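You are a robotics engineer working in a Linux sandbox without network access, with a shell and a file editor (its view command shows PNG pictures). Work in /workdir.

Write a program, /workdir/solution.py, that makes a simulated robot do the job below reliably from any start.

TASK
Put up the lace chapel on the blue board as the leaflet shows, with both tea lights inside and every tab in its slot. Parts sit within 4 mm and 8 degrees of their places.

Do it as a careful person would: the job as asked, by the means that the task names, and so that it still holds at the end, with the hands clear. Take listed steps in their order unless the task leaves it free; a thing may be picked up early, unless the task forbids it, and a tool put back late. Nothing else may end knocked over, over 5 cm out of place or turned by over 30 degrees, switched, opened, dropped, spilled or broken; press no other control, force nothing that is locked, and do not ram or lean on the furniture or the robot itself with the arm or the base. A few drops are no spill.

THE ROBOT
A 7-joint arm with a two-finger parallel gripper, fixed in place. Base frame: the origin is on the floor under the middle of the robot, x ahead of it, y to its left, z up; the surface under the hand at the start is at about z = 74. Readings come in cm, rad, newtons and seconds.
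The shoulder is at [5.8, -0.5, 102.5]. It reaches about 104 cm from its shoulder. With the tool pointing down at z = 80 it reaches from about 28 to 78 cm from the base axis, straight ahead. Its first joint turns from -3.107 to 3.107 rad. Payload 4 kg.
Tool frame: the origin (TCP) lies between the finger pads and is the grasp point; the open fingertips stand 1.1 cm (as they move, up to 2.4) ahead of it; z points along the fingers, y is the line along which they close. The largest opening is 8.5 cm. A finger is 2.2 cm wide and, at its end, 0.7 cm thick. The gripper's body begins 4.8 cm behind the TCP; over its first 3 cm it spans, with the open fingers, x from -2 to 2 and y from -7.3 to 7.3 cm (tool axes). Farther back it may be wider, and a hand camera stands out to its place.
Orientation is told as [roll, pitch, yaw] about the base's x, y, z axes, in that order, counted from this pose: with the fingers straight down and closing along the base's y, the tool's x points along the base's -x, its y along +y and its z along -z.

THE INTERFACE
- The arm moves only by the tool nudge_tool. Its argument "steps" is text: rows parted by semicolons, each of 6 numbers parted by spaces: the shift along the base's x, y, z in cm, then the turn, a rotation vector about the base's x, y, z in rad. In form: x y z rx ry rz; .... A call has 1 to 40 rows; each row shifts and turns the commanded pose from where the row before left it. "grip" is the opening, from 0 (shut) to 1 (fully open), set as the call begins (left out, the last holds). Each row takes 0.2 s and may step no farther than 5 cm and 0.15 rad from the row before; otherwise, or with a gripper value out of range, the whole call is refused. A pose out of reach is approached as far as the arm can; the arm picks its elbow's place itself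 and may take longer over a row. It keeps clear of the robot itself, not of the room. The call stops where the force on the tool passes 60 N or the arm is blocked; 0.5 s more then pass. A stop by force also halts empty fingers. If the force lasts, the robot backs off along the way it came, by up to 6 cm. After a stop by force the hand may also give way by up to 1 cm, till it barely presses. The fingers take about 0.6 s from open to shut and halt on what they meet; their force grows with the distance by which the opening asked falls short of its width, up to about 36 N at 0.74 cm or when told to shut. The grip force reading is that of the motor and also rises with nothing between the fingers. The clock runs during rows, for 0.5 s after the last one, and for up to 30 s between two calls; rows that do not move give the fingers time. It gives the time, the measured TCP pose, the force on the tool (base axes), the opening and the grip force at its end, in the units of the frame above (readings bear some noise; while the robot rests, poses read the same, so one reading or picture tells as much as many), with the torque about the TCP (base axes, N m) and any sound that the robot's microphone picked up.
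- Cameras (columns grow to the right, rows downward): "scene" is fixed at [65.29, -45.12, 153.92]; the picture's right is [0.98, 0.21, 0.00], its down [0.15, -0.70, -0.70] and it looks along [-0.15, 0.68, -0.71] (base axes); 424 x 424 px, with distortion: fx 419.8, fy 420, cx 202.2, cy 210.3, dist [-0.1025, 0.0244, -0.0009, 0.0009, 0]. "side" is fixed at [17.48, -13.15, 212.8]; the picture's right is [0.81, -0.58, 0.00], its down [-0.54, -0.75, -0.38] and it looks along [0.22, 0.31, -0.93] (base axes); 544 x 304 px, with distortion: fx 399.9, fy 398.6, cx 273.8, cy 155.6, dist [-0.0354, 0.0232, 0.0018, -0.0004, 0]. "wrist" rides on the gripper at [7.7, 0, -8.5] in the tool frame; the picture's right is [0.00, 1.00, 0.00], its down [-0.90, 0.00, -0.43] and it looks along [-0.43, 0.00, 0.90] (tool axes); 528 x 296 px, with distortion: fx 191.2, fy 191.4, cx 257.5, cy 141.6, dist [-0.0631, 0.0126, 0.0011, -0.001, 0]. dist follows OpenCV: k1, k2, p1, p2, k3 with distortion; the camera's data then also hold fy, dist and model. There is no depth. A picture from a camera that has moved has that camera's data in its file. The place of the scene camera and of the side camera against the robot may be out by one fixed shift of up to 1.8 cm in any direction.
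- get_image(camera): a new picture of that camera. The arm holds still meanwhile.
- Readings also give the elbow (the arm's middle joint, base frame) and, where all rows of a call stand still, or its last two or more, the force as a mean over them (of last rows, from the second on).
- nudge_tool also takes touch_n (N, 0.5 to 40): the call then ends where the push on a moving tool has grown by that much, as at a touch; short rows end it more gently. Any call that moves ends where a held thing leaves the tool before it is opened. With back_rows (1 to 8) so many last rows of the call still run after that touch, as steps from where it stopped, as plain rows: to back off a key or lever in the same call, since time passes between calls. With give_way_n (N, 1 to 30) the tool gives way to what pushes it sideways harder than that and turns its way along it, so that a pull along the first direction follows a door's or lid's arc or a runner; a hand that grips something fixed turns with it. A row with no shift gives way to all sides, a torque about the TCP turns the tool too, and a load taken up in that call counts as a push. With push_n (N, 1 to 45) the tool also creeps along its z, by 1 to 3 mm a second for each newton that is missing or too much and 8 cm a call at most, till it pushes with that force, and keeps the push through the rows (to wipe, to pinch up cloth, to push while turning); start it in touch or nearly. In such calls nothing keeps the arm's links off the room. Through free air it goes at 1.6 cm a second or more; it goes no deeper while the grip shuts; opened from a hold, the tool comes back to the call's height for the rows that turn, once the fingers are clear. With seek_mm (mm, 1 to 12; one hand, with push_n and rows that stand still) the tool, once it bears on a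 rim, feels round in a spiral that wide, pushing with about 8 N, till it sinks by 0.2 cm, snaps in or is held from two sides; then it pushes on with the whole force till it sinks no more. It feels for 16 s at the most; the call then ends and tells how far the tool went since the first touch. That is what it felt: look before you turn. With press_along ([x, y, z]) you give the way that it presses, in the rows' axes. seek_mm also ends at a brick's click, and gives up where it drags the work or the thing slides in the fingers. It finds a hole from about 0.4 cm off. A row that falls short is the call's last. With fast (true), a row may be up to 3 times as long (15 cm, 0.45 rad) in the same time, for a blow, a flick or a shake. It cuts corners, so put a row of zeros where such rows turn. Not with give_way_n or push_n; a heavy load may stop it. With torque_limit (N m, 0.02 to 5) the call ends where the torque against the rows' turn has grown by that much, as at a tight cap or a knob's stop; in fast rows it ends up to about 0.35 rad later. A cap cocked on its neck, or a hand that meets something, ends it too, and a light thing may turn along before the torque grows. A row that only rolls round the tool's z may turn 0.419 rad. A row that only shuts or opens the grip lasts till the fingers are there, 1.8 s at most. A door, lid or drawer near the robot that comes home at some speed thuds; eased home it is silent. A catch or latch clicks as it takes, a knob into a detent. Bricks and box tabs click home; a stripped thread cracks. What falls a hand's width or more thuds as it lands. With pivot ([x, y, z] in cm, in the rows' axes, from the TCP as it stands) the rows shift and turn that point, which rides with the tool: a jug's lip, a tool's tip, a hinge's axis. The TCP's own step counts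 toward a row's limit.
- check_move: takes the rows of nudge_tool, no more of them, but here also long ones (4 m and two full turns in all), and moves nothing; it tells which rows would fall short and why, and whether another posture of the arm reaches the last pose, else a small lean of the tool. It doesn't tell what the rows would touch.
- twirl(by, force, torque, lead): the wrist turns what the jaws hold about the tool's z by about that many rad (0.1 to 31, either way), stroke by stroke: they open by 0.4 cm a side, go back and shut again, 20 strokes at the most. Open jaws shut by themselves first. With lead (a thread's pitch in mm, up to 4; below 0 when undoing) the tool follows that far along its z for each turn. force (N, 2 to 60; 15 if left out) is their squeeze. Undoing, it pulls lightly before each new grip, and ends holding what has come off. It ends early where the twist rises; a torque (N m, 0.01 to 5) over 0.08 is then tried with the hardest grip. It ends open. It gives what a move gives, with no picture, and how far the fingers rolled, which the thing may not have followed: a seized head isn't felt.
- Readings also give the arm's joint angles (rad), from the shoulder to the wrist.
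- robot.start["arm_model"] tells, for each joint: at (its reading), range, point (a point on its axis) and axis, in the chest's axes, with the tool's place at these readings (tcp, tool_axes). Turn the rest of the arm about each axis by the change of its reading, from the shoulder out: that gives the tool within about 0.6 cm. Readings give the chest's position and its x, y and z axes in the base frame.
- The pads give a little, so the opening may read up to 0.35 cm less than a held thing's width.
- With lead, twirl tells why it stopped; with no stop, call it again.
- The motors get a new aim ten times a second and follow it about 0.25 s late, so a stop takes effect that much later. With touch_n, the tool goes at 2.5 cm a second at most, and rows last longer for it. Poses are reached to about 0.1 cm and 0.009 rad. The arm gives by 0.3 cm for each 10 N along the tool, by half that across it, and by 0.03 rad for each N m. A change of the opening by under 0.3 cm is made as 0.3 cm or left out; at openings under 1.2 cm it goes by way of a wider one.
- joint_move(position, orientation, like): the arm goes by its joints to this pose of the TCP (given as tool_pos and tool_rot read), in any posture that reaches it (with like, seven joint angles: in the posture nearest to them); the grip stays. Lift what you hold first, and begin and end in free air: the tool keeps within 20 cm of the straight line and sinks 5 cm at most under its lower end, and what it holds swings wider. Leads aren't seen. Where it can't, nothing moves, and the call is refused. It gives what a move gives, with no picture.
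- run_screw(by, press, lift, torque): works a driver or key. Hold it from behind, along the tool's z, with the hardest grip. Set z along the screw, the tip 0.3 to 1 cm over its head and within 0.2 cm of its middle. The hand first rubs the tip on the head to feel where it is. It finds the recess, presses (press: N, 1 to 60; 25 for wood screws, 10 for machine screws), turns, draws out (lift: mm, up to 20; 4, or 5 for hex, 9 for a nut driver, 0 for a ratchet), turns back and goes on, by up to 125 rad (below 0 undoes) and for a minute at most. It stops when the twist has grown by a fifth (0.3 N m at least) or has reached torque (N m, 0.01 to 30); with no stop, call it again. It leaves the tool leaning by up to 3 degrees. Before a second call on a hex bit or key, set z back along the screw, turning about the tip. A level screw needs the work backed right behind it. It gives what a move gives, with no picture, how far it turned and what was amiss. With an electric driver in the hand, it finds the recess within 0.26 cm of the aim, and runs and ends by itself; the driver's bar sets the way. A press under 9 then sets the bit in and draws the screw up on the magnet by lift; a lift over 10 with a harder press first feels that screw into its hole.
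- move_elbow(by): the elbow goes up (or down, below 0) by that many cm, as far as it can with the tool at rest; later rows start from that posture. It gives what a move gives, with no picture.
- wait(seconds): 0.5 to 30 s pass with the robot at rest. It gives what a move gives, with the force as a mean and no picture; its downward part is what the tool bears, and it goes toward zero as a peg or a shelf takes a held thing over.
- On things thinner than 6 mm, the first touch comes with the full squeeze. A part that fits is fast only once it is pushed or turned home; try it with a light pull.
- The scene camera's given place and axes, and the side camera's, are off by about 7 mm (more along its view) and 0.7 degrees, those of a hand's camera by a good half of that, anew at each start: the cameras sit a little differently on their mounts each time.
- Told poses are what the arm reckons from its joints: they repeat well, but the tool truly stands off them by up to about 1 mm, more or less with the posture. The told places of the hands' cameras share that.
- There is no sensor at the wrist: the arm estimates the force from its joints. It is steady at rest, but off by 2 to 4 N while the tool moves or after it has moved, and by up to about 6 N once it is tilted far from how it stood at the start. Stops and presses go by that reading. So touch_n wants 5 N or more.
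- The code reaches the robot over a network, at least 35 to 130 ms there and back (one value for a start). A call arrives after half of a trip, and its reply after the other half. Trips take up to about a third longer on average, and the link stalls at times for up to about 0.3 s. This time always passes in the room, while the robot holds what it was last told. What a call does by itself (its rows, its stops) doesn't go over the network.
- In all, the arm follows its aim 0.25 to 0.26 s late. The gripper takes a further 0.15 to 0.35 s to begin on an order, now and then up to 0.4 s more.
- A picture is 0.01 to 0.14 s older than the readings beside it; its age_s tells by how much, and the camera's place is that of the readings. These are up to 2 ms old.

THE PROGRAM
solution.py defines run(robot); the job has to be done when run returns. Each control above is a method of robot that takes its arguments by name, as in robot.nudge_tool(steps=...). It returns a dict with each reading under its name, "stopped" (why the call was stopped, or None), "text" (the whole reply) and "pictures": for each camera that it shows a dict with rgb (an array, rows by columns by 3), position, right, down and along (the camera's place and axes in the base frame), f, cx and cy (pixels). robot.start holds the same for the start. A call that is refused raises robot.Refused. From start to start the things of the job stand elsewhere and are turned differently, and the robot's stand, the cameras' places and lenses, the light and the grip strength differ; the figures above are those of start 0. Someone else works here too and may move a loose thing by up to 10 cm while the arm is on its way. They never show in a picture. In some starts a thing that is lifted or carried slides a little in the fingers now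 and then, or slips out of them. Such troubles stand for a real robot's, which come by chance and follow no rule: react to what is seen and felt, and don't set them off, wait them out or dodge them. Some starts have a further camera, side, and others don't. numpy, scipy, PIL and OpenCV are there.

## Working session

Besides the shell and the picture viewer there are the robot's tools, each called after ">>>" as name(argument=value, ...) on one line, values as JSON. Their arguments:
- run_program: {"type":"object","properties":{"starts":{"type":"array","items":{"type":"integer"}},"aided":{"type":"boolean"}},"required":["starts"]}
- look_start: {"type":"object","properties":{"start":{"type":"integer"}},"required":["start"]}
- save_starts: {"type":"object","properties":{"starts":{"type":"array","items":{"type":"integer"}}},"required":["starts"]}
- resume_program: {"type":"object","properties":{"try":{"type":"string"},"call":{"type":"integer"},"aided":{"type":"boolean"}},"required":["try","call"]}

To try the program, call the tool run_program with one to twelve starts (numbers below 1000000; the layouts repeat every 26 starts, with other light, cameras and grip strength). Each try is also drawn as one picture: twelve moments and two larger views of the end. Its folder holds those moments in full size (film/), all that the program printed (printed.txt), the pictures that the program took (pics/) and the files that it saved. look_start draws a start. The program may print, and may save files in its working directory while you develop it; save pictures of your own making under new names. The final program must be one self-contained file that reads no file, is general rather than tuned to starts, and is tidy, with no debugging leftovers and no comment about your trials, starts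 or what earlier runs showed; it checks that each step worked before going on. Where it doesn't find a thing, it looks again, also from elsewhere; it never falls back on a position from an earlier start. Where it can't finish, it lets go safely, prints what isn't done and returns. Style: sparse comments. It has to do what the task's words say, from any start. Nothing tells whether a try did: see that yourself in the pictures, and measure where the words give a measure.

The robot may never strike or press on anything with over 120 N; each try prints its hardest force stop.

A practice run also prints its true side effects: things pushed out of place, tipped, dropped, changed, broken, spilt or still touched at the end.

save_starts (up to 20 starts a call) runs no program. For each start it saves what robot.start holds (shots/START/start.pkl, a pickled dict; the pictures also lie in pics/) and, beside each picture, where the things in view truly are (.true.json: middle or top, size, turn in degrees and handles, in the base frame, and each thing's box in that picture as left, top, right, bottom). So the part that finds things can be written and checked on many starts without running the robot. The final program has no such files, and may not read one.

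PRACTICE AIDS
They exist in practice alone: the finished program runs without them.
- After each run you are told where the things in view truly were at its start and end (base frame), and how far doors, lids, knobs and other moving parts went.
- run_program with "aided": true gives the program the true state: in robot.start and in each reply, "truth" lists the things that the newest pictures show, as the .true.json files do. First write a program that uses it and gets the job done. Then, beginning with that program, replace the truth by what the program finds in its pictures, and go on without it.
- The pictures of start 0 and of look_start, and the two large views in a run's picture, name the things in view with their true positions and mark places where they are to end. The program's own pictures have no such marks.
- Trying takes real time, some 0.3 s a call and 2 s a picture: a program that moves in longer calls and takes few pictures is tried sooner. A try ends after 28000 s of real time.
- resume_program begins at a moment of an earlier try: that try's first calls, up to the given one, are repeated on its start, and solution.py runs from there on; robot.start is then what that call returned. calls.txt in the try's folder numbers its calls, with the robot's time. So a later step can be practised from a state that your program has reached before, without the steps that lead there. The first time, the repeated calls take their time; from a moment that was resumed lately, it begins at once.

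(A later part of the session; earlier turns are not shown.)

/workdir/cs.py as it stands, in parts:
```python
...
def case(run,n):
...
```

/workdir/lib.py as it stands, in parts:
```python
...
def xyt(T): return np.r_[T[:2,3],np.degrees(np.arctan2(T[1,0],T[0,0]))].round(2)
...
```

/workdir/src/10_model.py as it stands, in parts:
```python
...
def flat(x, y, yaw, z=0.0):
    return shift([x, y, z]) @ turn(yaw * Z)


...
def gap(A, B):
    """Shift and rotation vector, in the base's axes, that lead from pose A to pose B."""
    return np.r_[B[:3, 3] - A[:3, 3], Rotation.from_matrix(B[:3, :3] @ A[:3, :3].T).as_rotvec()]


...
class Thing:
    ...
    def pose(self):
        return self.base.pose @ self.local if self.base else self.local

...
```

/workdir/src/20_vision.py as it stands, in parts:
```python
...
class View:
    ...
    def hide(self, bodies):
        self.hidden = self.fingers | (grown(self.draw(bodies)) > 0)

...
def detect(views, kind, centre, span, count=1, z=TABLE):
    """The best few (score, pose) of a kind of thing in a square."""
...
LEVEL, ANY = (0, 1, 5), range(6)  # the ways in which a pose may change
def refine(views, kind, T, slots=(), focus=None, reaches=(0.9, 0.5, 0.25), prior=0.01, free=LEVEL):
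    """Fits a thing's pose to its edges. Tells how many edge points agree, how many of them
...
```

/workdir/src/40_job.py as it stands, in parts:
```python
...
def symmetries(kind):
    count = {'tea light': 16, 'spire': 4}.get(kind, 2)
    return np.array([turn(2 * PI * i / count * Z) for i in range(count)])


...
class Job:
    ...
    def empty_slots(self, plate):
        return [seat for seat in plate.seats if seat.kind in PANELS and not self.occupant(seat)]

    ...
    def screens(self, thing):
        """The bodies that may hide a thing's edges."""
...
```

```bash
cd /workdir && sed -n 550,570p runs/065_start631/log.txt | cut -c1-200; echo ...; sed -n 596,625p runs/065_start631/log.txt | cut -c1-200; echo ...;  sed -n 707,760p runs/065_start631/log.txt | grep -v "   fit" | cut -c1-260
```

```text
 660  981.1    h -0.36 lag 0.32 push 4.2 err [0.02 0.03]
 660  981.1 TRY fir 0 0 left -0.04
 663  985.5 CHECK fir [ 0. -0.  0.] [ 0.  0. -0.]
 663  985.5 plan cost 1.7
 663  985.5 == fir [ 61.02   5.08 126.52] to [ 13.4  -0.5 180. ] grasp [-0.   0.   7.7] lean 0 cost 0.8
 663  985.5 go over z 92.0 room 4.0 strain -10.9
 665  988.1 sight wide rack n 147 support 73.0 share 1.00 [67.11  9.61 36.56] moved [-0.01  0.02  0.04]
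 667  989.3 sight wide rack n 139 support 69.0 share 1.00 [67.13  9.58 36.57] moved [-0.   -0.04  0.  ]
 670  994.4 gripped 0.24 [-0.025  0.02  -0.054  0.002  0.001  0.002] [ 1.4  0.9 -0.7] q [ 0.232  0.801  0.257  1.422 -0.229  0.948 -0.846]
 672  995.9 ALONG wide rack [142.  70.   1.] [-0.01  0.    0.02] [ 0.7 -0.8 -1.2]
 672  995.9 go over z 96.0 room 3.0 strain -11.9
 674  998.8 sight board n 61 support 23.0 share 0.98 [ 45.67  26.36 -39.86] moved [-0.02 -0.01  0.04]
 676 1000.7 sight board n 48 support 22.0 share 1.00 [ 45.68  26.34 -39.9 ] moved [ 0.02 -0.01 -0.03]
 677 1001.3 !! {'stopped': 'stopped in row 1: the held thing left the tool; the commanded pose is now the measured one'}
 677 1001.3 TROUBLE the part left the tool [ 55.6   17.43 -39.91] 87.45
 680 1005.7 go over z 97.4 room 4.0 strain -13.5
 682 1008.7 go over z 92.9 room 4.0 strain -11.6
 684 1010.9 go over z 94.0 room 4.0 strain -3.5
 686 1014.4 go over z 92.0 room 4.0 strain -3.0
 688 1018.2 go over z 92.0 room 4.0 strain -6.0
 690 1020.6 go over z 92.9 room 4.0 strain -10.5
...
 697 1030.7    fit 0.56 16 0.15 [56.4 17.  76.5] [0.03 1.   0.02] old 0.00
 697 1030.7    fit 0.29 5 0.07 [60.4 21.7 76. ] [-0.99 -0.14 -0.  ] old 0.00
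 697 1030.7 FOUND 1.62 ('fir', [[-0.761, -0.489, 0.427, 55.568], [0.649, -0.573, 0.501, 17.382], [0.0, 0.658, 0.753, 75.661], [0.0, 0.0, 0.0, 1.0]])
 697 1030.7 CHECK fir [0.09 0.05 1.06] [41.2 -0.2 -0.5]
 697 1030.7 RESCUE cost 77.0 = pick 76.9 (own 10.2) put 0.2 then 0.0 w (0.25, 2.5) at [-0.   0.  10.5] dir [ 0.  0. -1.] to fir board
 697 1030.7    slide [-0.65 -0.76  0.  ] 2 0 False cost 95.7 then 48.5
 697 1030.7    slide [-0.65 -0.76  0.  ] 4 0 False cost 88.5 then 8.6
 697 1030.7    slide [ 0.76 -0.65  0.  ] 2 0 False cost 153.0 then 35.9
 697 1030.7    slide [ 0.76 -0.65  0.  ] 4 0 True cost 152.7 then 8.1
 697 1030.7 plan cost 1.0
 697 1030.7 == fir [ 57.94   2.79 126.63] to [-13.4   4.5   0. ] grasp [-0.2  0.   7.6] lean 15 cost 1.0
 697 1030.7 go over z 92.0 room 4.0 strain -6.3
 699 1062.7 sight wide rack n 166 support 83.0 share 0.99 [67.11  9.54 36.53] moved [-0.01 -0.05 -0.09]
 701 1063.9 sight wide rack n 164 support 82.0 share 1.00 [67.11  9.55 36.5 ] moved [ 0.01  0.   -0.03]
 704 1069.0 gripped 0.24 [ 0.039 -0.02   0.008  0.001 -0.001 -0.004] [1.5 0.5 0.1] q [ 0.031  0.843  0.188  1.358 -0.365  1.155 -0.648]
 706 1070.6 ALONG wide rack [148.    73.     0.99] [-0.01  0.04  0.  ] [ 1.3 -0.2 -1.2]
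 706 1070.6 go over z 110.0 room 3.8 strain -1.6
 709 1083.4 sight board n 87 support 27.0 share 0.93 [ 45.61  26.38 -39.99] moved [-0.1  -0.05 -0.01]
 711 1086.5 sight board n 46 support 22.0 share 1.00 [ 45.61  26.38 -40.01] moved [-0.01  0.   -0.02]
 714 1091.1    h 1.45 lag -0.01 push 1.9 err [ 0.03 -0.06]
 715 1091.9    h 1.25 lag 0.20 push 5.4 err [0.03 0.01]
 715 1091.9 TRY fir 0 0 left 1.45
 717 1093.2 sight board n 44 support 20.0 share 1.00 [ 45.62  26.37 -40.01] moved [0.01 0.   0.  ]
 719 1094.8    h 1.66 lag 0.02 push 0.7 err [0.08 0.03]
 720 1095.6    h 1.46 lag 0.02 push 0.5 err [ 0.01 -0.08]
 721 1096.3    h 1.26 lag 0.13 push 2.0 err [-0.03  0.06]
 722 1097.1    h 1.06 lag 0.33 push 7.3 err [-0.03  0.08]
 722 1097.1 SLID 1.39
 725 1099.7    h 1.45 lag 0.04 push -0.6 err [-0.02 -0.  ]
 726 1100.5    h 1.25 lag 0.04 push 0.9 err [ 0.07 -0.02]
...
 769 1194.9 FOUND 1.54 ('fir', [[-0.754, -0.498, 0.429, 55.552], [0.657, -0.57, 0.493, 17.407], [-0.001, 0.654, 0.757, 75.624], [0.0, 0.0, 0.0, 1.0]])
 769 1194.9 CHECK fir [0.11 0.04 1.02] [40.8 -0.3 -1.1]
 769 1194.9 RESCUE cost 76.6 = pick 76.4 (own 7.3) put 0.2 then 0.0 w (0.25, 2.5) at [-0.   0.   9.9] dir [ 0.  0. -1.] to fir board
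 769 1194.9    slide [-0.66 -0.75  0.  ] 2 0 False cost 95.7 then 48.5
 769 1194.9    slide [-0.66 -0.75  0.  ] 4 0 False cost 95.7 then 8.6
 769 1194.9    slide [ 0.75 -0.66  0.  ] 2 0 False cost 153.0 then 36.0
 769 1194.9    slide [ 0.75 -0.66  0.  ] 4 0 True cost 152.7 then 8.1
 769 1194.9 go over z 92.0 room 3.8 strain -0.6
 775 1234.0 jam 1.04 [3.  3.8 4.6]
 776 1236.7 gripped 0.96 [-0.085  0.031 -0.034  0.005 -0.001 -0.   ] [ 2.1  0.6 -5. ] q [ 0.506  1.002  0.168  0.888  0.012  1.581 -1.112]
 778 1239.7 TROUBLE the fingers did not get the fir [ 57.83  20.01 -41.12] 86.3
 778 1239.7 go over z 96.2 room 4.0 strain -2.2
 780 1243.6 go over z 92.0 room 3.4 strain -13.2
 782 1245.9 go over z 92.8 room 2.9 strain -1.5
 784 1249.6 go over z 92.0 room 4.0 strain -1.5
 786 1253.6 go over z 92.0 room 4.0 strain -7.5
 788 1256.0 go over z 92.0 room 4.0 strain -11.6
 790 1258.2 go over z 92.0 room 4.0 strain -3.0
 792 1261.9 go over z 92.0 room 4.0 strain -3.0
 794 1266.5 !! {'out of reach, approached as far as the arm can': 'row 1'}
 795 1266.5 sight board n 132 support 46.0 share 0.15 [ 45.79  26.11 -40.03] moved [ 0.22 -0.15 -0.01]
 795 1266.5    others [([45.7, 25.8, -41.58], [252.0, 123.0, 0.45]), ([44.14, 24.09, -40.65], [223.0, 82.0, 0.34]), ([45.43, 22.74, -41.67], [169.0, 0.0, 0.0]), ([41.28, 26.47, -41.15], [56.0, 11.0, 0.1])]
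 795 1266.5 sight wide rack n 768 support 330.0 share 0.86 [67.08  9.59 36.65] moved [0.   0.   0.02]
 795 1266.5 FOUND 1.19 ('fir', [[-0.79, -0.451, 0.415, 53.598], [0.613, -0.589, 0.526, 14.741], [0.008, 0.67, 0.742, 75.725], [0.0, 0.0, 0.0, 1.0]])
 795 1266.5 RESCUE cost 10.0 = pick 9.9 (own 8.4) put 0.2 then 0.0 w (0.25, 2.5) at [-0.   0.   9.9] dir [ 0.  0. -1.] to fir board
 795 1266.5 go over z 92.0 room 3.2 strain -8.3
 800 1303.3 jam 1.76 [3.9 0.6 1.2]
 801 1305.8 gripped 1.16 [ 0.012 -0.066 -0.134 -0.    -0.    -0.01 ] [ 2.7  1.8 -4.1] q [ 0.421  0.705  0.136  1.435 -0.037  1.105 -0.963]
 803 1308.1 TROUBLE the fingers did not get the fir [ 54.33  15.53 -37.91] 87.01
 803 1308.1 go over z 96.3 room 4.0 strain -12.0
 805 1311.8 go over z 92.0 room 4.0 strain -10.6
 807 1314.0 go over z 92.9 room 3.9 strain -4.3
```

```bash
cd /workdir && sed -n 1,56p src/10_model.py; sed -n 158,334p src/10_model.py; cat src/85_debug.py
```

```text
"""Puts up the lace chapel in the leaflet's order, guided by the wrist camera and by touch. Lengths are in cm."""
from collections import Counter, namedtuple
from contextlib import suppress
from functools import lru_cache, reduce
from itertools import groupby, product
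from operator import itemgetter

import cv2
import numpy as np
from numpy.linalg import inv, norm
from scipy import ndimage
from scipy.linalg import eigvalsh
from scipy.optimize import least_squares, linprog
from scipy.sparse.csgraph import dijkstra
from scipy.spatial import ConvexHull, KDTree
from scipy.spatial.transform import Rotation

PI = np.pi
X, Y, Z = np.eye(3)
TABLE = 74.0
DECK = 1.8  # height of the board and the racks
TAB = 1.2
THICK = 0.25
PLAY = 0.035  # of a tab in its slot, to each side

# Right half of each panel's outline as (x, z), from the foot of the tab upward.
PANELS = {
    'fence': [(2.15, 0), (2.15, TAB), (2.9, TAB), (2.9, 4.25)],
    'tall wall': [(1.7, 0), (1.7, TAB), (2.5, TAB), (2.5, 13)],
    'long wall': [(4.3, 0), (4.3, TAB), (5.2, TAB), (5.2, 6.6)],
    'gable': [(2.5, 0), (2.5, TAB), (3.3, TAB), (3.3, 7.2), (0.05, 10.45)],
    'fir': [(1, 0), (1, TAB), (2.3, TAB), (1.27, 4.05), (1.87, 4.05), (0.85, 6.9), (1.35, 6.9), (0.3, 9.2)],
}
HEIGHT = {**{kind: half[-1][1] for kind, half in PANELS.items()}, 'tea light': 3, 'roof': 6.55, 'spire': 9.9}
# Where a panel can be pinched across its edges: the width there, and how far along the panel that is.
PINCHES = {'fence': [(4.3, 0.2), (5.8, 2.6), (5.8, 3.4)], 'fir': [(2, 0.2), (4.6, TAB)],
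           'tall wall': [(3.4, 0.2)] + [(5, z) for z in (2.5, 4.5, 6.5, 8.2, 10, 11.8)],
           'long wall': [(6.6, x) for x in (0, 1.6, 3.2)], 'gable': [(5, 0.2)] + [(6.6, z) for z in (2.8, 4.7, 6.2)]}
PLATES = {'board': (16, 8.5), 'narrow rack': (14.8, 4), 'wide rack': (12.9, 6)}
# What each plate takes where: kind, x, y, quarter turns.
SEATS = {
    'board': [('tea light', -6.8, 2.8, 0), ('tea light', 3.9, 2.8, 0),
              ('long wall', 3.9, 6.4, 0), ('long wall', 3.9, -0.8, 2), ('gable', -1.6, 2.8, 1), ('gable', 9.4, 2.8, 3),
              ('tall wall', -6.8, 5.6, 0), ('tall wall', -9.6, 2.8, 1), ('tall wall', -6.8, 0, 2),
              ('tall wall', -4, 2.8, 3), ('spire', -6.8, 2.8, 0), ('roof', 3.9, 2.8, 0),
              *[('fence', x, -6.2, 2) for x in (-12, -5.6, 5.6, 12)],
              ('fir', -13.4, 4.5, 0), ('fir', 13.4, 5.5, 0), ('fir', 13.4, -0.5, 2)],
    'narrow rack': [(kind, 3.8 * (i - 3.5), 0, 1) for i, kind in enumerate(['fence'] * 4 + ['tall wall'] * 4)],
    'wide rack': [(kind, 3.8 * (i - 3), 0, 1)
                  for i, kind in enumerate(['fir'] * 3 + ['long wall'] * 2 + ['gable'] * 2)],
}
SEAT_HEIGHT = {'tea light': DECK, 'roof': 6.45, 'spire': 11.9}
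STEPS = [('tea light',), ('long wall', 'gable'), ('tall wall',), ('spire', 'roof'), ('fence',), ('fir',)]


class Trouble(Exception):
def pieces(kind):
    """The convex pieces of a thing."""
    if kind in PANELS:
        return [np.r_[rectangle(x0, THICK / 2, z0), rectangle(x1, THICK / 2, z1)]
                for (x0, z0), (x1, z1) in zip(PANELS[kind], PANELS[kind][1:]) if z1 > z0]
    if kind in PLATES:
        return [np.r_[rectangle(*PLATES[kind], 0), rectangle(*PLATES[kind], DECK)]]
    if kind == 'leaflet':
        return [hull(kind)]
    if kind == 'tea light':
        return [np.r_[circle(1.8, 0), circle(1.8, 1.8)]]
    if kind == 'spire':
        return [np.r_[rectangle(3.68, 3.68, 0.15), rectangle(0.4, 0.4, 6.8)]]
    slopes = [np.array([(6.4, 0, 4.9), (6.4, y, 0.15), (-6.4, y, 0.15), (-6.4, 0, 4.9)]) for y in (-4.79, 4.79)]
    return slopes + [np.array([(5, 0, 4.9), (5, 0, 6.55), (-5, 0, 6.55), (-5, 0, 4.9)])]


@lru_cache(None)
def cloud(kind):
    """Points on a thing's surface, to keep the hand away from."""
    if kind in PANELS:
        rim = dotted(outline(kind), 0.4)[0]
        return np.concatenate([rim, rim[::2] * [0.66, 1, 1], rim[::2] * [0.33, 1, 1], rim[::2] * [0, 1, 1]])
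    if kind in PLATES:
        x, y = PLATES[kind]
        loops = [rectangle(x - d, y - d, DECK) for d in np.arange(0, y, 1.5)] + [rectangle(x, y, 0.6)]
        return np.concatenate([dotted(loop, 1)[0] for loop in loops])
    if kind == 'leaflet':
        loops = [rectangle(20.5, 12.5 * s, 28.5 * (1 - s)) + (14.4 - 3.3 * s) * Y for s in np.linspace(0.01, 1, 20)]
        return np.concatenate([dotted(loop, 1.5)[0] for loop in loops])
    if kind == 'tea light':
        return np.r_[circle(1.8, 0), circle(1.8, 1.8), [3 * Z]]
    if kind == 'roof':
        loops = [rectangle(6.4, 4.9 - z, z) for z in np.arange(0.1, 4.9, 0.6)] + [pieces(kind)[2]]
    else:
        loops = [rectangle(3.7 - z / 2.1, 3.7 - z / 2.1, z) for z in np.arange(8) * 0.9]
        loops += [circle(radius, z, 4) for radius, z in ((0.8, 7.1), (0.8, 7.9), (0.8, 8.7), (0.1, 9.9))]
    return np.concatenate([dotted(loop, 0.6)[0] for loop in loops])


@lru_cache(None)
def middle(kind):
    """About where a part balances."""
    if kind not in PANELS:
        return cloud(kind).mean(0)
    moments = cv2.moments(outline(kind)[:, ::2].astype(np.float32))
    return moments['m01'] / moments['m00'] * Z


@lru_cache(None)
def hull(kind):
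    points = np.concatenate([cloud(kind) + side * THICK / 2 * Y for side in (1, -1)])
    return points[ConvexHull(points).vertices]


class Thing:
    """A part, a plate or a seat; its pose is told against a base, on which it rides, or else against the room."""

    def __init__(self, kind, local, base=None):
        self.kind, self.local, self.base = kind, local, base
        self.astray = False  # touched, and not yet known to stand properly
        self.seats = [Thing(k, flat(x, y, quarters * PI / 2, SEAT_HEIGHT.get(k, DECK - TAB)), self)
                      for k, x, y, quarters in SEATS.get(kind, [])]

    @property
    def pose(self):
        return self.base.pose @ self.local if self.base else self.local

    @property
    def bodies(self):
        return [carry(self.pose, piece) for piece in pieces(self.kind)]

    @property
    def root(self):
        return self.base.root if self.base else self


def outside(body, points):
    """How far points lie outside a convex body; below 0 within it."""
    planes = ConvexHull(body, qhull_options='QJ').equations
    return (points @ planes[:, :-1].T + planes[:, -1]).max(-1)


def clouds(things):
    return np.concatenate([np.zeros((0, 3))] + [carry(thing.pose, cloud(thing.kind)) for thing in things])


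# ---------------------------------------------------------------- the hand and the arm

SHOULDER = np.array([6.0, 0.0, 102.48])
UPPER_ARM, FOREARM, WRIST = 42.08, 31.43, 30.95
DOWN = turn(PI * Y)
CAMERA = np.array([7.63, -0.1, -8.42])
LENS = shift(CAMERA) @ turn(-0.445 * Y) @ turn(PI / 2 * Z)


def tip_length(opening):
    return np.sqrt(5.75 ** 2 - (opening / 2 - 0.56) ** 2) - 3.33


def solid(*levels):
    """Corners of a convex body, from (z, least x, most x, least y, most y) at each of its levels."""
    return np.array([(x, y, z) for z, x0, x1, y0, y1 in levels for x in (x0, x1) for y in (y0, y1)], float)


def finger_solids(opening):
    h, tip = opening / 2, tip_length(opening)
    swing = np.arccos((h - 0.56) / 5.75) - 0.991
    y, z = 3.06 + 3.17 * np.cos(swing), 3.17 * np.sin(swing) - 8.37
    return [solid((tip, -1.1, 1.1, h, h + 0.7), (tip - 1, -1.1, 1.1, h, h + 0.7)),
            solid((tip - 0.6, -1.1, 1.1, h, h + 1.25), (tip - 4.2, -1.1, 1.1, h, h + 1.45)),
            solid((tip - 4, -1.35, 1.35, h, h + 1.5), (tip - 6.2, -1.95, 1.95, 0.7 * h, 0.7 * h + 1.8),
                  (-8.7, -1.95, 1.95, 0, 2)),
            solid((tip - 4.4, -0.7, 0.7, h, h + 2.8), (z + 0.3, -0.7, 0.7, 0, y + 0.75),
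                  (z - 0.8, -0.7, 0.7, 0, y + 0.75))]


def hand_solids(opening):
    """The hand's convex pieces in the tool's frame, with the finger on the +y side only."""
    return finger_solids(opening) + [
        np.r_[circle(3.9, -10.7), circle(4.3, -36)],
        solid((-4.9, -1.5, 1.5, -2.2, 2.2), (-8.8, -2.6, 2.6, -4.4, 4.4), (-10.7, -3, 3, -3.9, 3.9)),
        solid((-8.4, -6.5, 0, -2.8, 2.8), (-12.5, -6.5, 0, -2.8, 2.8)),
        solid((-8.5, 7, 10, -2.2, 2.2), (-13, 3, 10.4, -2.2, 2.2)),
        solid((-14.4, 0, 8.5, -5, 5), (-17.7, 0, 8.5, -5, 5))]


@lru_cache(None)
def hand_field(opening):
    """Distance to the hand on a grid in the tool's frame, for y >= 0."""
    origin, cell = np.array([-10, 0, -36]), 0.2
    free = np.ones((126, 60, 216), bool)
    for body in hand_solids(opening):
        low = np.maximum(0, (body.min(0) - origin) // cell).astype(int)
        high = ((body.max(0) - origin) // cell + 2).astype(int)
        index = np.mgrid[tuple(map(slice, low, high))].reshape(3, -1).T
        within = piecemeal(lambda points: outside(body, points), origin + cell * index, 5000) < cell / 2
        free[tuple(index[within].T)] = False
    field = ndimage.distance_transform_edt(free, cell) - ndimage.distance_transform_edt(~free, cell)
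    return np.minimum(field, 4).astype(np.float16), origin, cell


def clearance(poses, opening, points):
    """The hand's distance, up to 4, from the nearest of the points at each pose."""
    field, origin, cell = hand_field(opening)
    poses = np.reshape(poses, (-1, 4, 4)).astype(np.float32)

    def nearest(poses):
        local = (points.astype(np.float32) - poses[:, None, :3, 3]) @ poses[:, :3, :3]
        local[..., 1] = abs(local[..., 1])
        index = np.rint((local - origin) / cell).astype(np.int32)
        inside = ((index >= 0) & (index < field.shape)).all(-1)
        distances = np.full(inside.shape, 4, np.float32)
        distances[inside] = field[tuple(index[inside].T)]
        return distances.min(1, initial=4)

    return piecemeal(nearest, poses, 50)


def headroom(poses, opening, plates):
    """How far the hand stays off the table and the plates at each pose; only the fingertips may graze them."""
    points = np.concatenate(hand_solids(opening))
    points = np.r_[points, finger_solids(opening)[0] * [0, 1, 1], finger_solids(opening)[0] - 2 * Z]
    points = np.r_[points, points * [1, -1, 1]]
    margins = np.clip(0.15 * (tip_length(opening) - points[:, 2]), 0, 1.2) - 0.15

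    def least(poses):
        places = points @ np.swapaxes(poses[:, :3, :3], 1, 2) + poses[:, None, :3, 3]
        room = places[..., 2] - TABLE
        for plate in plates:
            x, y = PLATES[plate.kind]
            room = np.minimum(room, (abs(carry(inv(plate.pose), places)) - [x + 0.3, y + 0.3, DECK]).max(-1))
        return (room - margins).min(1, initial=4)

    return piecemeal(least, poses, 200)




def xyt(T): return np.r_[T[:2, 3], np.degrees(np.arctan2(T[1, 0], T[0, 0]))].round(2)
STATE = dict(n=0, t=0, log=None)
np.set_printoptions(suppress=True, linewidth=200)
def trace(*a):
    if STATE['log']: print('%4d %6.1f' % (STATE['n'], STATE['t']), *a, file=STATE['log'], flush=True)
    elif STATE.get('echo'): print(*a)
def snap(arm, tag):
    arm.robot.get_image(camera='scene' if tag == 'scene' else 'wrist'); trace('snap', tag)
def hook(job): pass
def keep(job, part, views, centre, hints):
    import pickle, os
    if not STATE['log']: return
    save(job)
    STATE['saved'][STATE['n']]['case'] = dict(part=job.things.index(part), centre=centre, hints=hints, views=[v.lens['n'] for v in views])
    STATE.setdefault('cases', {})[STATE['n']] = STATE['saved'][STATE['n']]
    pickle.dump(STATE['cases'], open('cases.pkl', 'wb'))
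    for v in views:
        name = 'view%d.pkl' % v.lens['n']
        if not os.path.exists(name) and len(STATE['cases']) < 25:
            pickle.dump({**v.lens, 'rgb': cv2.imencode('.webp', np.asarray(v.lens['rgb'], np.uint8), [cv2.IMWRITE_WEBP_QUALITY, 101])[1]}, open(name, 'wb'))
def save(job):
    import pickle
    if not STATE['log']: return
    th = job.things
    rec = [(t.kind, t.local.tolist(), t.base and (th.index(t.root), t.root.seats.index(t.base))) for t in th]
    STATE.setdefault('saved', {})[STATE['n']] = dict(things=rec, mount=job.arm.mount.tolist(), aim=job.arm.aim.tolist(), area=job.area.tolist(), astray=[t.astray for t in th])
    pickle.dump(STATE['saved'], open('states.pkl', 'wb'))
def restore(job, d):
    job.things = th = [Thing(k, np.array(l)) for k, l, b in d['things']]
    for t, (k, l, b) in zip(th, d['things']):
        if b: t.base = th[b[0]].seats[b[1]]
        if k == 'board': job.board = t
    job.mark_area()
    for t, a in zip(th, d.get('astray', [])): t.astray = a
    job.arm.mount, job.arm.aim = np.array(d['mount']), np.array(d['aim'])
```

```bash
cd /workdir && sed -n 88,156p src/20_vision.py; sed -n 228,280p src/20_vision.py; cat xlib.py; cat cs.py | head -60
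```

```text
@lru_cache(None)
def template(kind):
    """Groups of (layer, weight, points) that tell how a thing looks."""
    if kind in PLATES:
        x, y = PLATES[kind]
        colour = 'blue' if kind == 'board' else 'yellow'
        ring = [dotted(rectangle(x + d, y + d, DECK), 2.5)[0] for d in (-0.6, -2.5, 1.2)]
        groups = [(colour, 0.7, ring[0]), (colour, 0.3, ring[1]), (colour, -0.7, ring[2])]
        for name, layer, z in (('fence', 'gold', 3.2), ('fir', 'green', 4.5)):
            spots = [(sx, d, z) for k, sx, _, _ in SEATS[kind] if k == name and kind != 'board' for d in (-0.7, 0.7)]
            if spots:
                groups += [(layer, 0.3, np.array(spots)), (layer, -0.3, np.array(spots) * [-1, 1, 1])]
        return groups
    if kind == 'leaflet':
        def frame(x, y):
            return on_leaflet(np.array([(a * x, b * y, 0) for a, b in product(np.linspace(-1, 1, 9), repeat=2)
                                        if max(abs(a), abs(b)) == 1]))
        return [('pale', 1, frame(19.8, 14.2)), ('pale', -0.7, frame(22, 16.4))]
    if kind == 'tea light':
        return [('pale', 0.7, circle(1.25, 1.8, 8)), ('pale', -0.7, circle(2.9, 1.8, 12)),
                ('grey', 0.3, circle(3.2, 1.8, 12))]
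    if kind == 'roof':
        inner = np.r_[dotted(rectangle(5.9, 4.3, 0.6), 3)[0], dotted(rectangle(5.9, 0.9, 4), 4)[0]]
        outer = np.r_[dotted(rectangle(7.3, 5.6, 0.6), 3)[0], rectangle(7.3, 3, 4)]
    else:
        inner = np.r_[dotted(rectangle(2.9, 2.9, 0.6), 2)[0], rectangle(1.2, 1.2, 4)]
        outer = np.r_[dotted(rectangle(4.2, 4.2, 0.6), 2)[0], dotted(rectangle(3.3, 3.3, 4), 3.3)[0]]
    return [('red', 1, inner), ('red', -0.8, outer)]


def search(views, groups, centre, span, cell, yaws, z=TABLE):
    """Matches a template all over a square; gives the best score, its yaw and the place of every cell."""
    pad = int(max(norm(points[:, :2], axis=1).max() for _, _, points in groups) / cell) + 2
    n = int(span / cell)
    grid = np.stack(np.meshgrid(*[np.arange(-n - pad, n + pad + 1) * cell] * 2, [0.0], indexing='ij'), -1)[:, :, 0]
    grid = grid + [centre[0], centre[1], z]

    @lru_cache(None)
    def plane(layer, height):
        values = np.array([view.read(layer, grid + height * Z) for view in views])
        mean = (np.nansum(values, 0) + 0.003) / (np.isfinite(values).sum(0) + 0.01)
        return mean.astype(np.float32)

    scores = np.zeros((len(yaws), 2 * n + 1, 2 * n + 1), np.float32)
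    for score, yaw in zip(scores, yaws):
        for layer, weight, points in groups:
            cells = np.rint(carry(turn(yaw * Z), points)[:, :2] / cell).astype(int) + pad
            score += weight / len(points) * sum(plane(layer, round(height, 1))[i:i + 2 * n + 1, j:j + 2 * n + 1]
                                                for (i, j), height in zip(cells, points[:, 2]))
    return scores.max(0), np.asarray(yaws)[scores.argmax(0)], grid[pad:-pad, pad:-pad]


def detect(views, kind, centre, span, count=1, z=TABLE):
    """The best few (score, pose) of a kind of thing in a square."""
    period = {'tea light': 0.01, 'spire': PI / 2, 'roof': PI, 'board': PI}.get(kind, 2 * PI)
    cell = 0.5 if kind in ('tea light', 'spire') else 1
    scores, yaws, grid = search(views, template(kind), centre, span, cell, np.arange(0, period, 0.07), z)
    found = []
    for _ in range(count):
        best = np.unravel_index(scores.argmax(), scores.shape)
        scores[norm(grid - grid[best], axis=-1) < (30 if kind == 'leaflet' else 3)] = -1
        fine, yaw, place = search(views, template(kind), grid[best], 1.5, cell / 3,
                                  yaws[best] + np.linspace(-0.06, 0.06, 7), z)
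        best = np.unravel_index(fine.argmax(), fine.shape)
        found.append((float(fine[best]), flat(*place[best][:2], yaw[best], z)))
    return sorted(found, key=lambda item: -item[0])




def find_marks(view, kind, T, reach, slots=()):
    if kind in ('roof', 'spire'):
        return [edge_marks(view, T, *silhouette(view, T, kind), reach, 'red', 'red')]
    if kind in PANELS or kind == 'tea light' and T[2, 2] < 0.98:
        return [rim_marks(view, T, kind, reach)]
    if kind == 'tea light':
        outward = circle(1, 0, 32)
        return [edge_marks(view, T, circle(1.8, 1.8, 32), np.cross(Z, outward), outward, reach, 'r', 'light')]
    points, tangents = dotted(rectangle(*PLATES[kind], DECK), 0.7, trim=0.6)
    colours = ('b', 'blue') if kind == 'board' else ('r', 'yellow')
    marks = [edge_marks(view, T, points, tangents, np.cross(tangents, Z), reach, *colours, 0.3)]
    return marks + [find(view, T, slots, min(reach, 0.6), *colours) for find in (slot_marks, slot_end_marks) if slots]


def spread(tangents):
    return tangents[:, :2].T @ tangents[:, :2]


Fit = namedtuple('Fit', 'pose count support share')
LEVEL, ANY = (0, 1, 5), range(6)  # the ways in which a pose may change


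def refine(views, kind, T, slots=(), focus=None, reaches=(0.9, 0.5, 0.25), prior=0.01, free=LEVEL):
    """Fits a thing's pose to its edges. Tells how many edge points agree, how many of them
    in the least sure direction, and what share that is of those in sight."""
    free = np.eye(6)[[i for i in free if (kind, i) != ('tea light', 5)]]
    x, stiffness = np.zeros(len(free)), prior * np.diag(free @ np.repeat([1, 150 if kind in PLATES else 5], 3))

    def pose(x):
        return T @ moved(np.eye(4), x @ free)

    def misfit(x):
        U = pose(x)
        return np.concatenate([m.misfit(U) for m in marks])

    for reach in reaches:
        marks = [m for view in views for m in find_marks(view, kind, pose(x), reach, slots)]
        weights = np.concatenate([m.weights if focus is None else m.weights / (1 + norm(m.points - focus, axis=1) / 6)
                                  for m in marks])
        for scale in np.geomspace(reach, reach / 4, 5):
            error = misfit(x)
            trust = weights / np.sqrt(1 + (error / scale) ** 4)
            slope = np.array([(misfit(x + 1e-4 * e) - error) / 1e-4 * trust for e in np.eye(len(x))])
            x -= np.linalg.solve(slope @ slope.T + stiffness, slope @ (error * trust) + stiffness @ x)
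    agree = np.concatenate([m.tangents for m in marks])[abs(misfit(x)) < 0.6 * reach]
    expected = spread(np.concatenate([m.expected for m in marks]))
    share = eigvalsh(spread(agree) + np.eye(2), expected + np.eye(2))[0]
    return Fit(pose(x), len(agree), eigvalsh(spread(agree))[0], share)


def calibrate(views, T, slots):
import numpy as np, cv2, pickle
from scipy.spatial.transform import Rotation as Rot
np.set_printoptions(precision=3,suppress=True,linewidth=200)
R0=np.diag([-1.,1,-1])
def Rz(a): return Rot.from_rotvec([0,0,a]).as_matrix()
def Ry(a): return Rot.from_rotvec([0,a,0]).as_matrix()
def Rx(a): return Rot.from_rotvec([a,0,0]).as_matrix()
CAM=np.array([7.7,0,-8.5])
class X:
    def __init__(s,robot):
        s.r=robot; s.last=robot.start; s.pics=[]
    @property
    def p(s): return np.array(s.last['tool_pos'],float)
    @property
    def R(s): return Rot.from_euler('xyz',s.last['tool_rot']).as_matrix()@R0
    def rows(s,p,R,step=4.5,turn=0.14):
        d=np.array(p,float)-s.p; w=Rot.from_matrix(R@s.R.T).as_rotvec()
        n=max(1,int(np.ceil(max(np.linalg.norm(d)/step,np.linalg.norm(w)/turn))))
        return [np.r_[d,w]/n]*n
    def send(s,rows,**k):
        s.last=s.r.nudge_tool(steps='; '.join(' '.join('%.5f'%v for v in r) for r in rows),**k)
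        return s.last
    def go(s,p,R=None,step=4.5,still=0,tag='',**k):
        R=s.R if R is None else R
        s.send(s.rows(p,R,step)+[np.zeros(6)]*still,**k)
        l=s.last
        print(tag,'t',l['time_s'],'p',s.p,'err',s.p-p,Rot.from_matrix(s.R@R.T).as_rotvec(),'F',l['force'],'M',l['moment'],'w',l['grip_width'],l['finger_force'],l['stopped'],l.get('sound',''))
        return l
    def pic(s,cam='wrist',tag=''):
        r=s.r.get_image(camera=cam); p=dict(r['pictures'][cam]); p['tag']=tag; p['cam']=cam
        for k in ('tool_pos','tool_rot','grip_width','joint angles'): p[k]=r.get(k,s.last.get(k))
        p['truth']=r.get('truth')
        s.pics.append(p); return r
    def save(s): pickle.dump(s.pics,open('pics.pkl','wb'))
def wrap(a): return (a+np.pi)%(2*np.pi)-np.pi
def down(yaw): return Rz(yaw)@R0
def azim(p): return np.arctan2(p[1],p[0]-6)
def posture(p,yaw):
    r=np.hypot(p[0]-6,p[1]); h=p[2]+30.95-102.48; d=min(np.hypot(r,h),73.4); a,b=42.08,31.43
    q4=np.pi-np.arccos((a*a+b*b-d*d)/(2*a*b)); q2=np.arctan2(r,h)-np.arccos((a*a+d*d-b*b)/(2*a*d))
    return [azim(p),q2,0,q4,0,np.pi-q2-q4,wrap(yaw-azim(p)-np.pi)]
def jmove(x,p,yaw):
    q=posture(p,yaw)
    x.last=x.r.joint_move(position=[float(v) for v in p],orientation=[0,0,float(wrap(yaw))],like=[float(v) for v in q])
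    print('jm',np.array(q),x.last['joint angles'],x.last['time_s'],x.last['stopped'])
def turn_to(x,p,yaw,**k):
    y0=x.last['tool_rot'][2]; q7=x.last['joint angles'][6]
    dy=wrap(yaw-azim(p)-np.pi)-wrap(y0-azim(x.p)-np.pi)+azim(p)-azim(x.p)
    if abs(dy)>2.5: x.go((x.p+np.array(p))/2,down(y0+dy/2))
    x.go(p,down(yaw),**k); print('   q',x.last['joint angles'])
def reach(p,R): return np.linalg.norm(np.array(p)-R[:,2]*30.95-[6,0,102.48])
def via(x,p,R,**k):
    yaw=np.arctan2(-R[1,0],-R[0,0]); y0=x.last['tool_rot'][2]
    dy=wrap(yaw-azim(p)-np.pi)-wrap(y0-azim(x.p)-np.pi)+azim(p)-azim(x.p)
    if abs(dy)>2.5:
        m=(x.p+np.array(p))/2; m[2]=max(m[2],94)
        while reach(m,R0)>71: m[:2]*=.98
        x.go(m,down(y0+dy/2))
    x.go(p,R,**k); print('   q',x.last['joint angles'])
def ax(deg): a=np.radians(deg); return np.array([np.cos(a),np.sin(a),0]),np.array([-np.sin(a),np.cos(a),0])
class Y(X):
    def __init__(s,robot):
        X.__init__(s,robot); s.sync()
    def sync(s): s.ap=s.p; s.aR=s.R; s.n=1; s.m=1
    def to(s,p,R=None,step=4.5,still=0,free=True,**k):
        R=s.aR if R is None else R; p=np.array(p,float)
        d=p-s.ap; w=Rot.from_matrix(R@s.aR.T).as_rotvec()
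        n=max(1,int(np.ceil(max(np.linalg.norm(d)/step,np.linalg.norm(w)/.14))))
        s.send([np.r_[d,w]/n]*n+[np.zeros(6)]*still,**k); s.ap=p.copy(); s.aR=R
        if s.last['stopped']: print(s.last['stopped']); s.sync()
        elif free:
            if np.linalg.norm(d)>.2: s.n+=1; s.ap=s.ap+(s.p-s.ap)/s.n
            if np.linalg.norm(w)>.02: s.m+=1; s.aR=Rot.from_rotvec(Rot.from_matrix(s.R@R.T).as_rotvec()/s.m).as_matrix()@R
        if 'sound' in s.last['text']: print([l for l in s.last['text'].split('\n') if 'sound' in l])
    def show(s,tag,p,R,L):
        e=R.T@(s.p+s.R[:,2]*L-p-R[:,2]*L); w=Rot.from_matrix(R.T@s.R).as_rotvec()
        print(tag,'tip err %5.2f %5.2f %5.2f'%tuple(e),'rot %3.0f %3.0f %3.0f'%tuple(w*1000),'F %5.1f %5.1f %5.1f'%tuple(R.T@s.last['force']),'M %5.2f %5.2f %5.2f'%tuple(R.T@s.last['moment']),s.last['grip_width'])
Z=np.array([0,0,1.])
from dd import *
def case(run,n):
    run=glob.glob(f'runs/{run}')[0]
    cs=pickle.load(open(f'{run}/cases.pkl','rb')); k=max(m for m in cs if m<=n); d=cs[k]; c=Case(); c.n=k; c.run=run[5:]
    j=Job.__new__(Job); j.arm=Arm.__new__(Arm); j.held=None; restore(j,d); c.job=j; q=d['case']
    c.part=j.things[q['part']]; c.kind=c.part.kind; c.others=[t for t in j.things if t is not c.part]; c.centre=q['centre']; c.hints=q['hints']; c.ns=q['views']; c.views=[]
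    for m in c.ns:
        if not glob.glob(f'{run}/view{m}.pkl'): c.views.append(getview(c.run,m,j.arm.mount)); continue
        p=pickle.load(open(f'{run}/view{m}.pkl','rb')); p['rgb']=cv2.imdecode(p['rgb'],1); c.views.append(View(p,p['opening'],j.arm.mount))
    return c
def solve(c): return find_fallen(c.views,[],c.kind,c.others,c.centre,18,c.hints[:1])
def ev(v): return np.repeat((v.layers[[k for k in HEIGHT if k in v.layers][0]]*127+128).clip(0,255).astype(np.uint8)[...,None],3,2)
def prep(c): mark_evidence(c.views,c.kind,c.others)
def truths(c):
    calls=pickle.load(open(f'runs/{c.run}/calls.pkl','rb')); key=c.kind.split()[0]
    ts={tuple(t['centre']):t for n,a,k,o in calls if n in c.ns[-8:] for t in o.get('truth',[]) if key in t['name']}
    known=[carry(t.pose,[0,0,HEIGHT[c.kind]/2]) for t in c.others if t.kind==c.kind]
    return [t for t in ts.values() if all(norm(p-t['centre'])>0.5 for p in known)]
```

```bash
cd /workdir && cat dd.py | head -30; cat > b631.py <<'E'
from cs import *
import sys
for n in (795,820,860,906):
    c=case('065_start631',n); j=c.job; b=j.board
    for v in c.views: v.hide(j.screens(b))
    print(n,'model',xyt(b.pose))
    for s,T in detect(c.views[-8:],'board',b.pose[:2,3],12,3):
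        T=min(T@symmetries('board'),key=lambda U:norm(gap(b.pose,U)[3:]))
        f=refine(c.views[-8:],'board',T,j.empty_slots(b))
        g=refine(c.views[-8:],'board',T,(),reaches=(1.5,0.9,0.5,0.25))
        h=refine(c.views[-8:],'board',g.pose,j.empty_slots(b),reaches=(0.9,0.5,0.25),free=ANY)
        print('  ',round(s,2),xyt(T),'->',xyt(f.pose),np.round(f[1:],2),'|',xyt(g.pose),np.round(g[1:],2),'|',xyt(h.pose),h.pose[2].round(3),np.round(h[1:],2))
E
python3 b631.py; grep -n "sight board" runs/065_start631/log.txt | tail -22 | cut -c1-130
```

```text
from lib import *
class Case: pass
def cases(pat):
    out=[]
    for d in sorted(glob.glob('runs/'+pat)):
        L=open(d+'/log.txt').read().split('\n'); st=pickle.load(open(d+'/states.pkl','rb')); ic=imagecalls(d[5:]); c=None
        for l in L:
            if l[12:16]=='DROP':
                c=Case(); c.run=d[5:]; c.n=int(l[:4]); c.kind,T=eval(l[17:]); c.T=np.array(T); c.state=st[c.n]
            if l[12:15]=='END' and c: c.ns=[n for n in ic if c.n<n<=int(l[:4])]; out.append(c); c=None
    return out
def load(c):
    j=Job.__new__(Job); j.arm=Arm.__new__(Arm); j.held=None; restore(j,c.state); c.job=j; c.views=[getview(c.run,n,j.arm.mount) for n in c.ns]; return c
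def crop(v,p,half=60,k=1.5,im=None):
    im=v.lens['rgb'] if im is None else im
    q=np.clip(np.rint(v.project(np.array(p,float))).astype(int),0,[527,295]); im=np.pad(im,((half,)*2,(half,)*2)+((0,0),)*(im.ndim-2))
    return cv2.resize(im[q[1]:q[1]+2*half,q[0]:q[0]+2*half],None,fx=k,fy=k,interpolation=cv2.INTER_CUBIC)
if __name__=='__main__':
    ims=[];lab=[]
    for i,c in enumerate(cases(sys.argv[1])):
        load(c); print(i,c.run,c.kind,c.T[:3,3],len(c.ns)); ims.append(crop(c.views[2],np.r_[c.T[:2,3],78],65,1.6)); lab.append(i)
    sheet(ims,6,'v/a.png',1,lab)
def over(v,kind,T,half=65,k=2):
    im=cv2.resize(np.ascontiguousarray(v.lens['rgb']),None,fx=k,fy=k,interpolation=cv2.INTER_CUBIC)
    L=[v.project(carry(T,outline(kind)))] if kind in PANELS else [cv2.convexHull(v.project(carry(T,b)).astype(np.float32))[:,0] for b in pieces(kind)]+[v.project(carry(T,[[0,0,HEIGHT[kind]-1.2],[0,0,HEIGHT[kind]]]))]
    for l in L: cv2.polylines(im,[np.rint(((l+.5)*k-.5)*8).astype(np.int32)],True,(255,0,255),1,cv2.LINE_AA,3)
    q=np.clip(np.rint(v.project(carry(T,cloud(kind).mean(0)))*k).astype(int),0,[527*k,295*k]).astype(int); h=int(half*k); im=np.pad(im,((h,h),(h,h),(0,0)))
    return im[q[1]:q[1]+2*h,q[0]:q[0]+2*h]
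def truthof(c,T):
    if c.kind not in PANELS: return ''
795 model [ 45.7   25.8  -41.58]
   0.62 [ 44.7   24.13 -41.34] -> [ 44.12  24.1  -40.56] [206.    80.     0.33] | [ 44.07  23.96 -41.68] [307.   140.     0.77] | [ 44.11  24.06 -40.88] [-0.002 -0.026  1.    73.981] [239.   97.    0.4]
   0.47 [ 46.03  26.47 -40.77] -> [ 45.76  25.87 -41.59] [209.    97.     0.36] | [ 45.78  25.89 -41.58] [194.    84.     0.31] | [ 45.71  25.81 -41.56] [-0.    -0.033  0.999 73.963] [224.   111.     0.42]
   0.43 [ 42.7   26.13 -40.77] -> [ 42.47  25.61 -38.97] [45.    2.    0.02] | [ 41.26  26.45 -41.74] [145.     8.     0.07] | [ 41.25  26.48 -41.69] [ 0.005  0.016  1.    74.065] [144.     9.     0.08]
820 model [ 42.3   21.92 -42.  ]
   0.88 [ 42.97  21.92 -41.92] -> [ 42.33  21.98 -41.74] [378.   147.     0.92] | [ 42.32  21.94 -42.01] [378.   141.     0.95] | [ 42.38  22.01 -41.45] [ 0.01  -0.008  1.    74.177] [289.   100.     0.65]
   0.64 [ 40.63  23.92 -41.34] -> [ 40.42  23.65 -41.97] [208.     2.     0.03] | [ 39.55  24.43 -41.98] [200.     8.     0.09] | [ 39.47  24.46 -42.06] [-0.    -0.01   1.    73.909] [202.     7.     0.08]
   0.61 [ 44.97  20.25 -42.49] -> [ 45.02  19.51 -42.  ] [230.     8.     0.04] | [ 44.62  19.86 -42.  ] [225.     0.     0.01] | [ 45.    19.48 -42.  ] [ 0.001 -0.008  1.    73.896] [226.     7.     0.04]
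860 model [ 42.31  21.93 -41.92]
   0.92 [ 42.65  22.27 -41.34] -> [ 42.31  21.93 -41.92] [451.   148.     0.99] | [ 42.31  21.93 -41.92] [451.   148.     0.99] | [ 42.31  21.93 -41.94] [-0.004 -0.006  1.    74.003] [452.   149.     0.99]
   0.65 [ 40.65  23.93 -40.77] -> [ 40.38  23.67 -41.92] [268.     1.     0.02] | [ 39.68  24.29 -41.92] [258.     3.     0.03] | [ 39.61  24.32 -41.95] [-0.002 -0.01   1.    73.913] [260.     4.     0.04]
   0.59 [ 46.31  18.93 -41.92] -> [ 46.02  18.61 -41.91] [272.   0.   0.] | [ 46.02  18.61 -41.91] [272.     0.     0.01] | [ 46.01  18.59 -41.87] [ 0.005 -0.006  1.    73.933] [272.   0.   0.]
906 model [ 42.51  22.06 -41.22]
   0.9 [ 42.85  22.4  -40.77] -> [ 42.52  22.06 -41.2 ] [428.   146.     0.91] | [ 42.52  22.06 -41.27] [433.   145.     0.96] | [ 42.52  22.06 -41.15] [ 0.    -0.009  1.    74.033] [441.   145.     0.91]
   0.67 [ 44.51  21.06 -40.77] -> [ 44.14  20.64 -41.21] [281.   0.   0.] | [ 44.14  20.64 -41.27] [281.   0.   0.] | [ 44.12  20.62 -41.11] [ 0.016 -0.007  1.    73.945] [292.   0.   0.]
   0.65 [ 40.85  24.06 -40.77] -> [ 40.78  23.58 -41.27] [257.     2.     0.03] | [ 40.26  24.04 -41.29] [248.     2.     0.03] | [ 40.19  24.06 -41.27] [ 0.001 -0.007  1.    73.894] [249.     3.     0.04]
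574: 697 1030.7 sight board n 455 support 148.0 share 0.96 [ 45.72  26.35 -39.98] moved [ 0.03  0.03 -0.09]
613: 709 1083.4 sight board n 87 support 27.0 share 0.93 [ 45.61  26.38 -39.99] moved [-0.1  -0.05 -0.01]
614: 711 1086.5 sight board n 46 support 22.0 share 1.00 [ 45.61  26.38 -40.01] moved [-0.01  0.   -0.02]
618: 717 1093.2 sight board n 44 support 20.0 share 1.00 [ 45.62  26.37 -40.01] moved [0.01 0.   0.  ]
643: 752 1139.8 sight board n 444 support 141.0 share 1.00 [ 45.72  26.36 -40.  ] moved [0.09 0.05 0.01]
683: 769 1194.9 sight board n 422 support 138.0 share 0.99 [ 45.72  26.37 -40.02] moved [-0.01  0.01 -0.02]
727: 795 1266.5 sight board n 132 support 46.0 share 0.15 [ 45.79  26.11 -40.03] moved [ 0.22 -0.15 -0.01]
767: 820 1332.9 sight board n 88 support 3.0 share 0.01 [ 45.66  25.64 -42.11] moved [ 0.08 -0.14 -0.54]
802: 837 1375.6 sight board n 949 support 335.0 share 0.94 [ 42.31  21.95 -41.91] moved [-0.02  0.03  0.09]
841: 860 1442.4 sight board n 452 support 149.0 share 0.99 [ 42.31  21.93 -41.92] moved [ 0.02 -0.01 -0.01]
879: 882 1497.9 sight board n 436 support 148.0 share 0.92 [ 42.33  21.94 -41.87] moved [0.01 0.02 0.05]
917: 906 1565.0 sight board n 415 support 143.0 share 0.92 [ 42.51  22.06 -41.22] moved [0.05 0.21 0.65]
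951: 921 1603.4 sight board n 346 support 87.0 share 0.90 [ 42.47  22.08 -41.17] moved [-0.04 -0.01  0.04]
973: 938 1630.3 sight board n 467 support 166.0 share 0.93 [ 42.43  22.09 -41.21] moved [-0.04 -0.03 -0.03]
996: 948 1654.3 sight board n 38 support 9.0 share 0.77 [ 42.46  22.13 -41.24] moved [-0.    0.06 -0.03]
997: 950 1655.7 sight board n 53 support 9.0 share 0.77 [ 42.45  22.11 -41.22] moved [ 0.   -0.02  0.02]
1015: 979 1693.6 sight board n 409 support 113.0 share 0.93 [ 42.47  22.08 -41.21] moved [ 0.04 -0.01  0.01]
1036: 989 1718.8 sight board n 34 support 16.0 share 1.00 [ 42.49  22.06 -41.27] moved [ 0.03  0.   -0.06]
1037: 991 1720.9 sight board n 15 support 0.0 share 1.00 [ 42.49  22.05 -41.26] moved [ 0.   -0.    0.01]
1054:1019 1758.1 sight board n 478 support 166.0 share 0.97 [ 42.43  22.08 -41.24] moved [-0.06 -0.03  0.02]
1080:1035 1789.8 sight board n 405 support 109.0 share 0.93 [ 42.47  22.07 -41.23] moved [0.03 0.03 0.01]
1105:1052 1826.3 sight board n 344 support 89.0 share 0.94 [ 42.46  22.1  -41.15] moved [-0.02  0.01  0.08]
```

```bash
cd /workdir && cat > b631b.py <<'E'
from cs import *
c=case('065_start631',795); j=c.job; b=j.board
b.local=flat(44.07,23.96,np.radians(-41.68),74)
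ims=[]
for v in c.views:
    v.hide(j.screens(b))
    g=refine([v],'board',b.pose,(),reaches=(0.5,0.25),prior=0.3)
    f=refine([v],'board',b.pose,j.empty_slots(b),reaches=(0.5,0.25),prior=0.3)
    print(v.lens['n'],xyt(g.pose),np.round(g[1:],2),xyt(f.pose),np.round(f[1:],2))
f=refine(c.views,'board',b.pose,j.empty_slots(b)); print(xyt(f.pose),np.round(f[1:],2))
T=flat(44.7,24.13,np.radians(-41.34),74)
for i in range(3):
    f=refine(c.views,'board',T,j.empty_slots(b)); T=f.pose; print(xyt(f.pose),np.round(f[1:],2))
E
python3 b631b.py
```

```text
780 [ 44.07  24.   -41.63] [35. 17.  1.] [ 44.09  24.15 -41.  ] [37.   17.    0.86]
782 [ 44.06  23.94 -41.7 ] [16.    7.    0.71] [ 44.05  23.95 -41.69] [17.    7.    0.73]
784 [ 44.1   24.03 -41.69] [56. 10.  1.] [ 44.1   24.03 -41.69] [56. 10.  1.]
786 [ 44.07  23.95 -41.69] [29. 12.  1.] [ 44.09  24.08 -41.11] [22.    3.    0.25]
788 [ 44.1   23.96 -41.65] [80. 29.  1.] [ 44.1   23.96 -41.6 ] [81.   29.    0.94]
790 [ 44.08  23.98 -41.61] [65. 29.  1.] [ 44.03  24.02 -41.56] [67.   31.    0.93]
792 [ 44.11  24.03 -41.56] [52. 21.  1.] [ 44.14  24.04 -40.96] [49.   20.    0.86]
795 [ 44.03  23.93 -41.65] [40.    9.    0.77] [ 44.03  23.93 -41.65] [40.    9.    0.77]
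[ 44.11  24.11 -40.89] [291.   144.     0.63]
[ 44.13  24.14 -40.72] [246.  115.    0.5]
[ 44.12  24.14 -40.72] [250.   120.     0.52]
[ 44.12  24.14 -40.73] [250.   120.     0.52]
```

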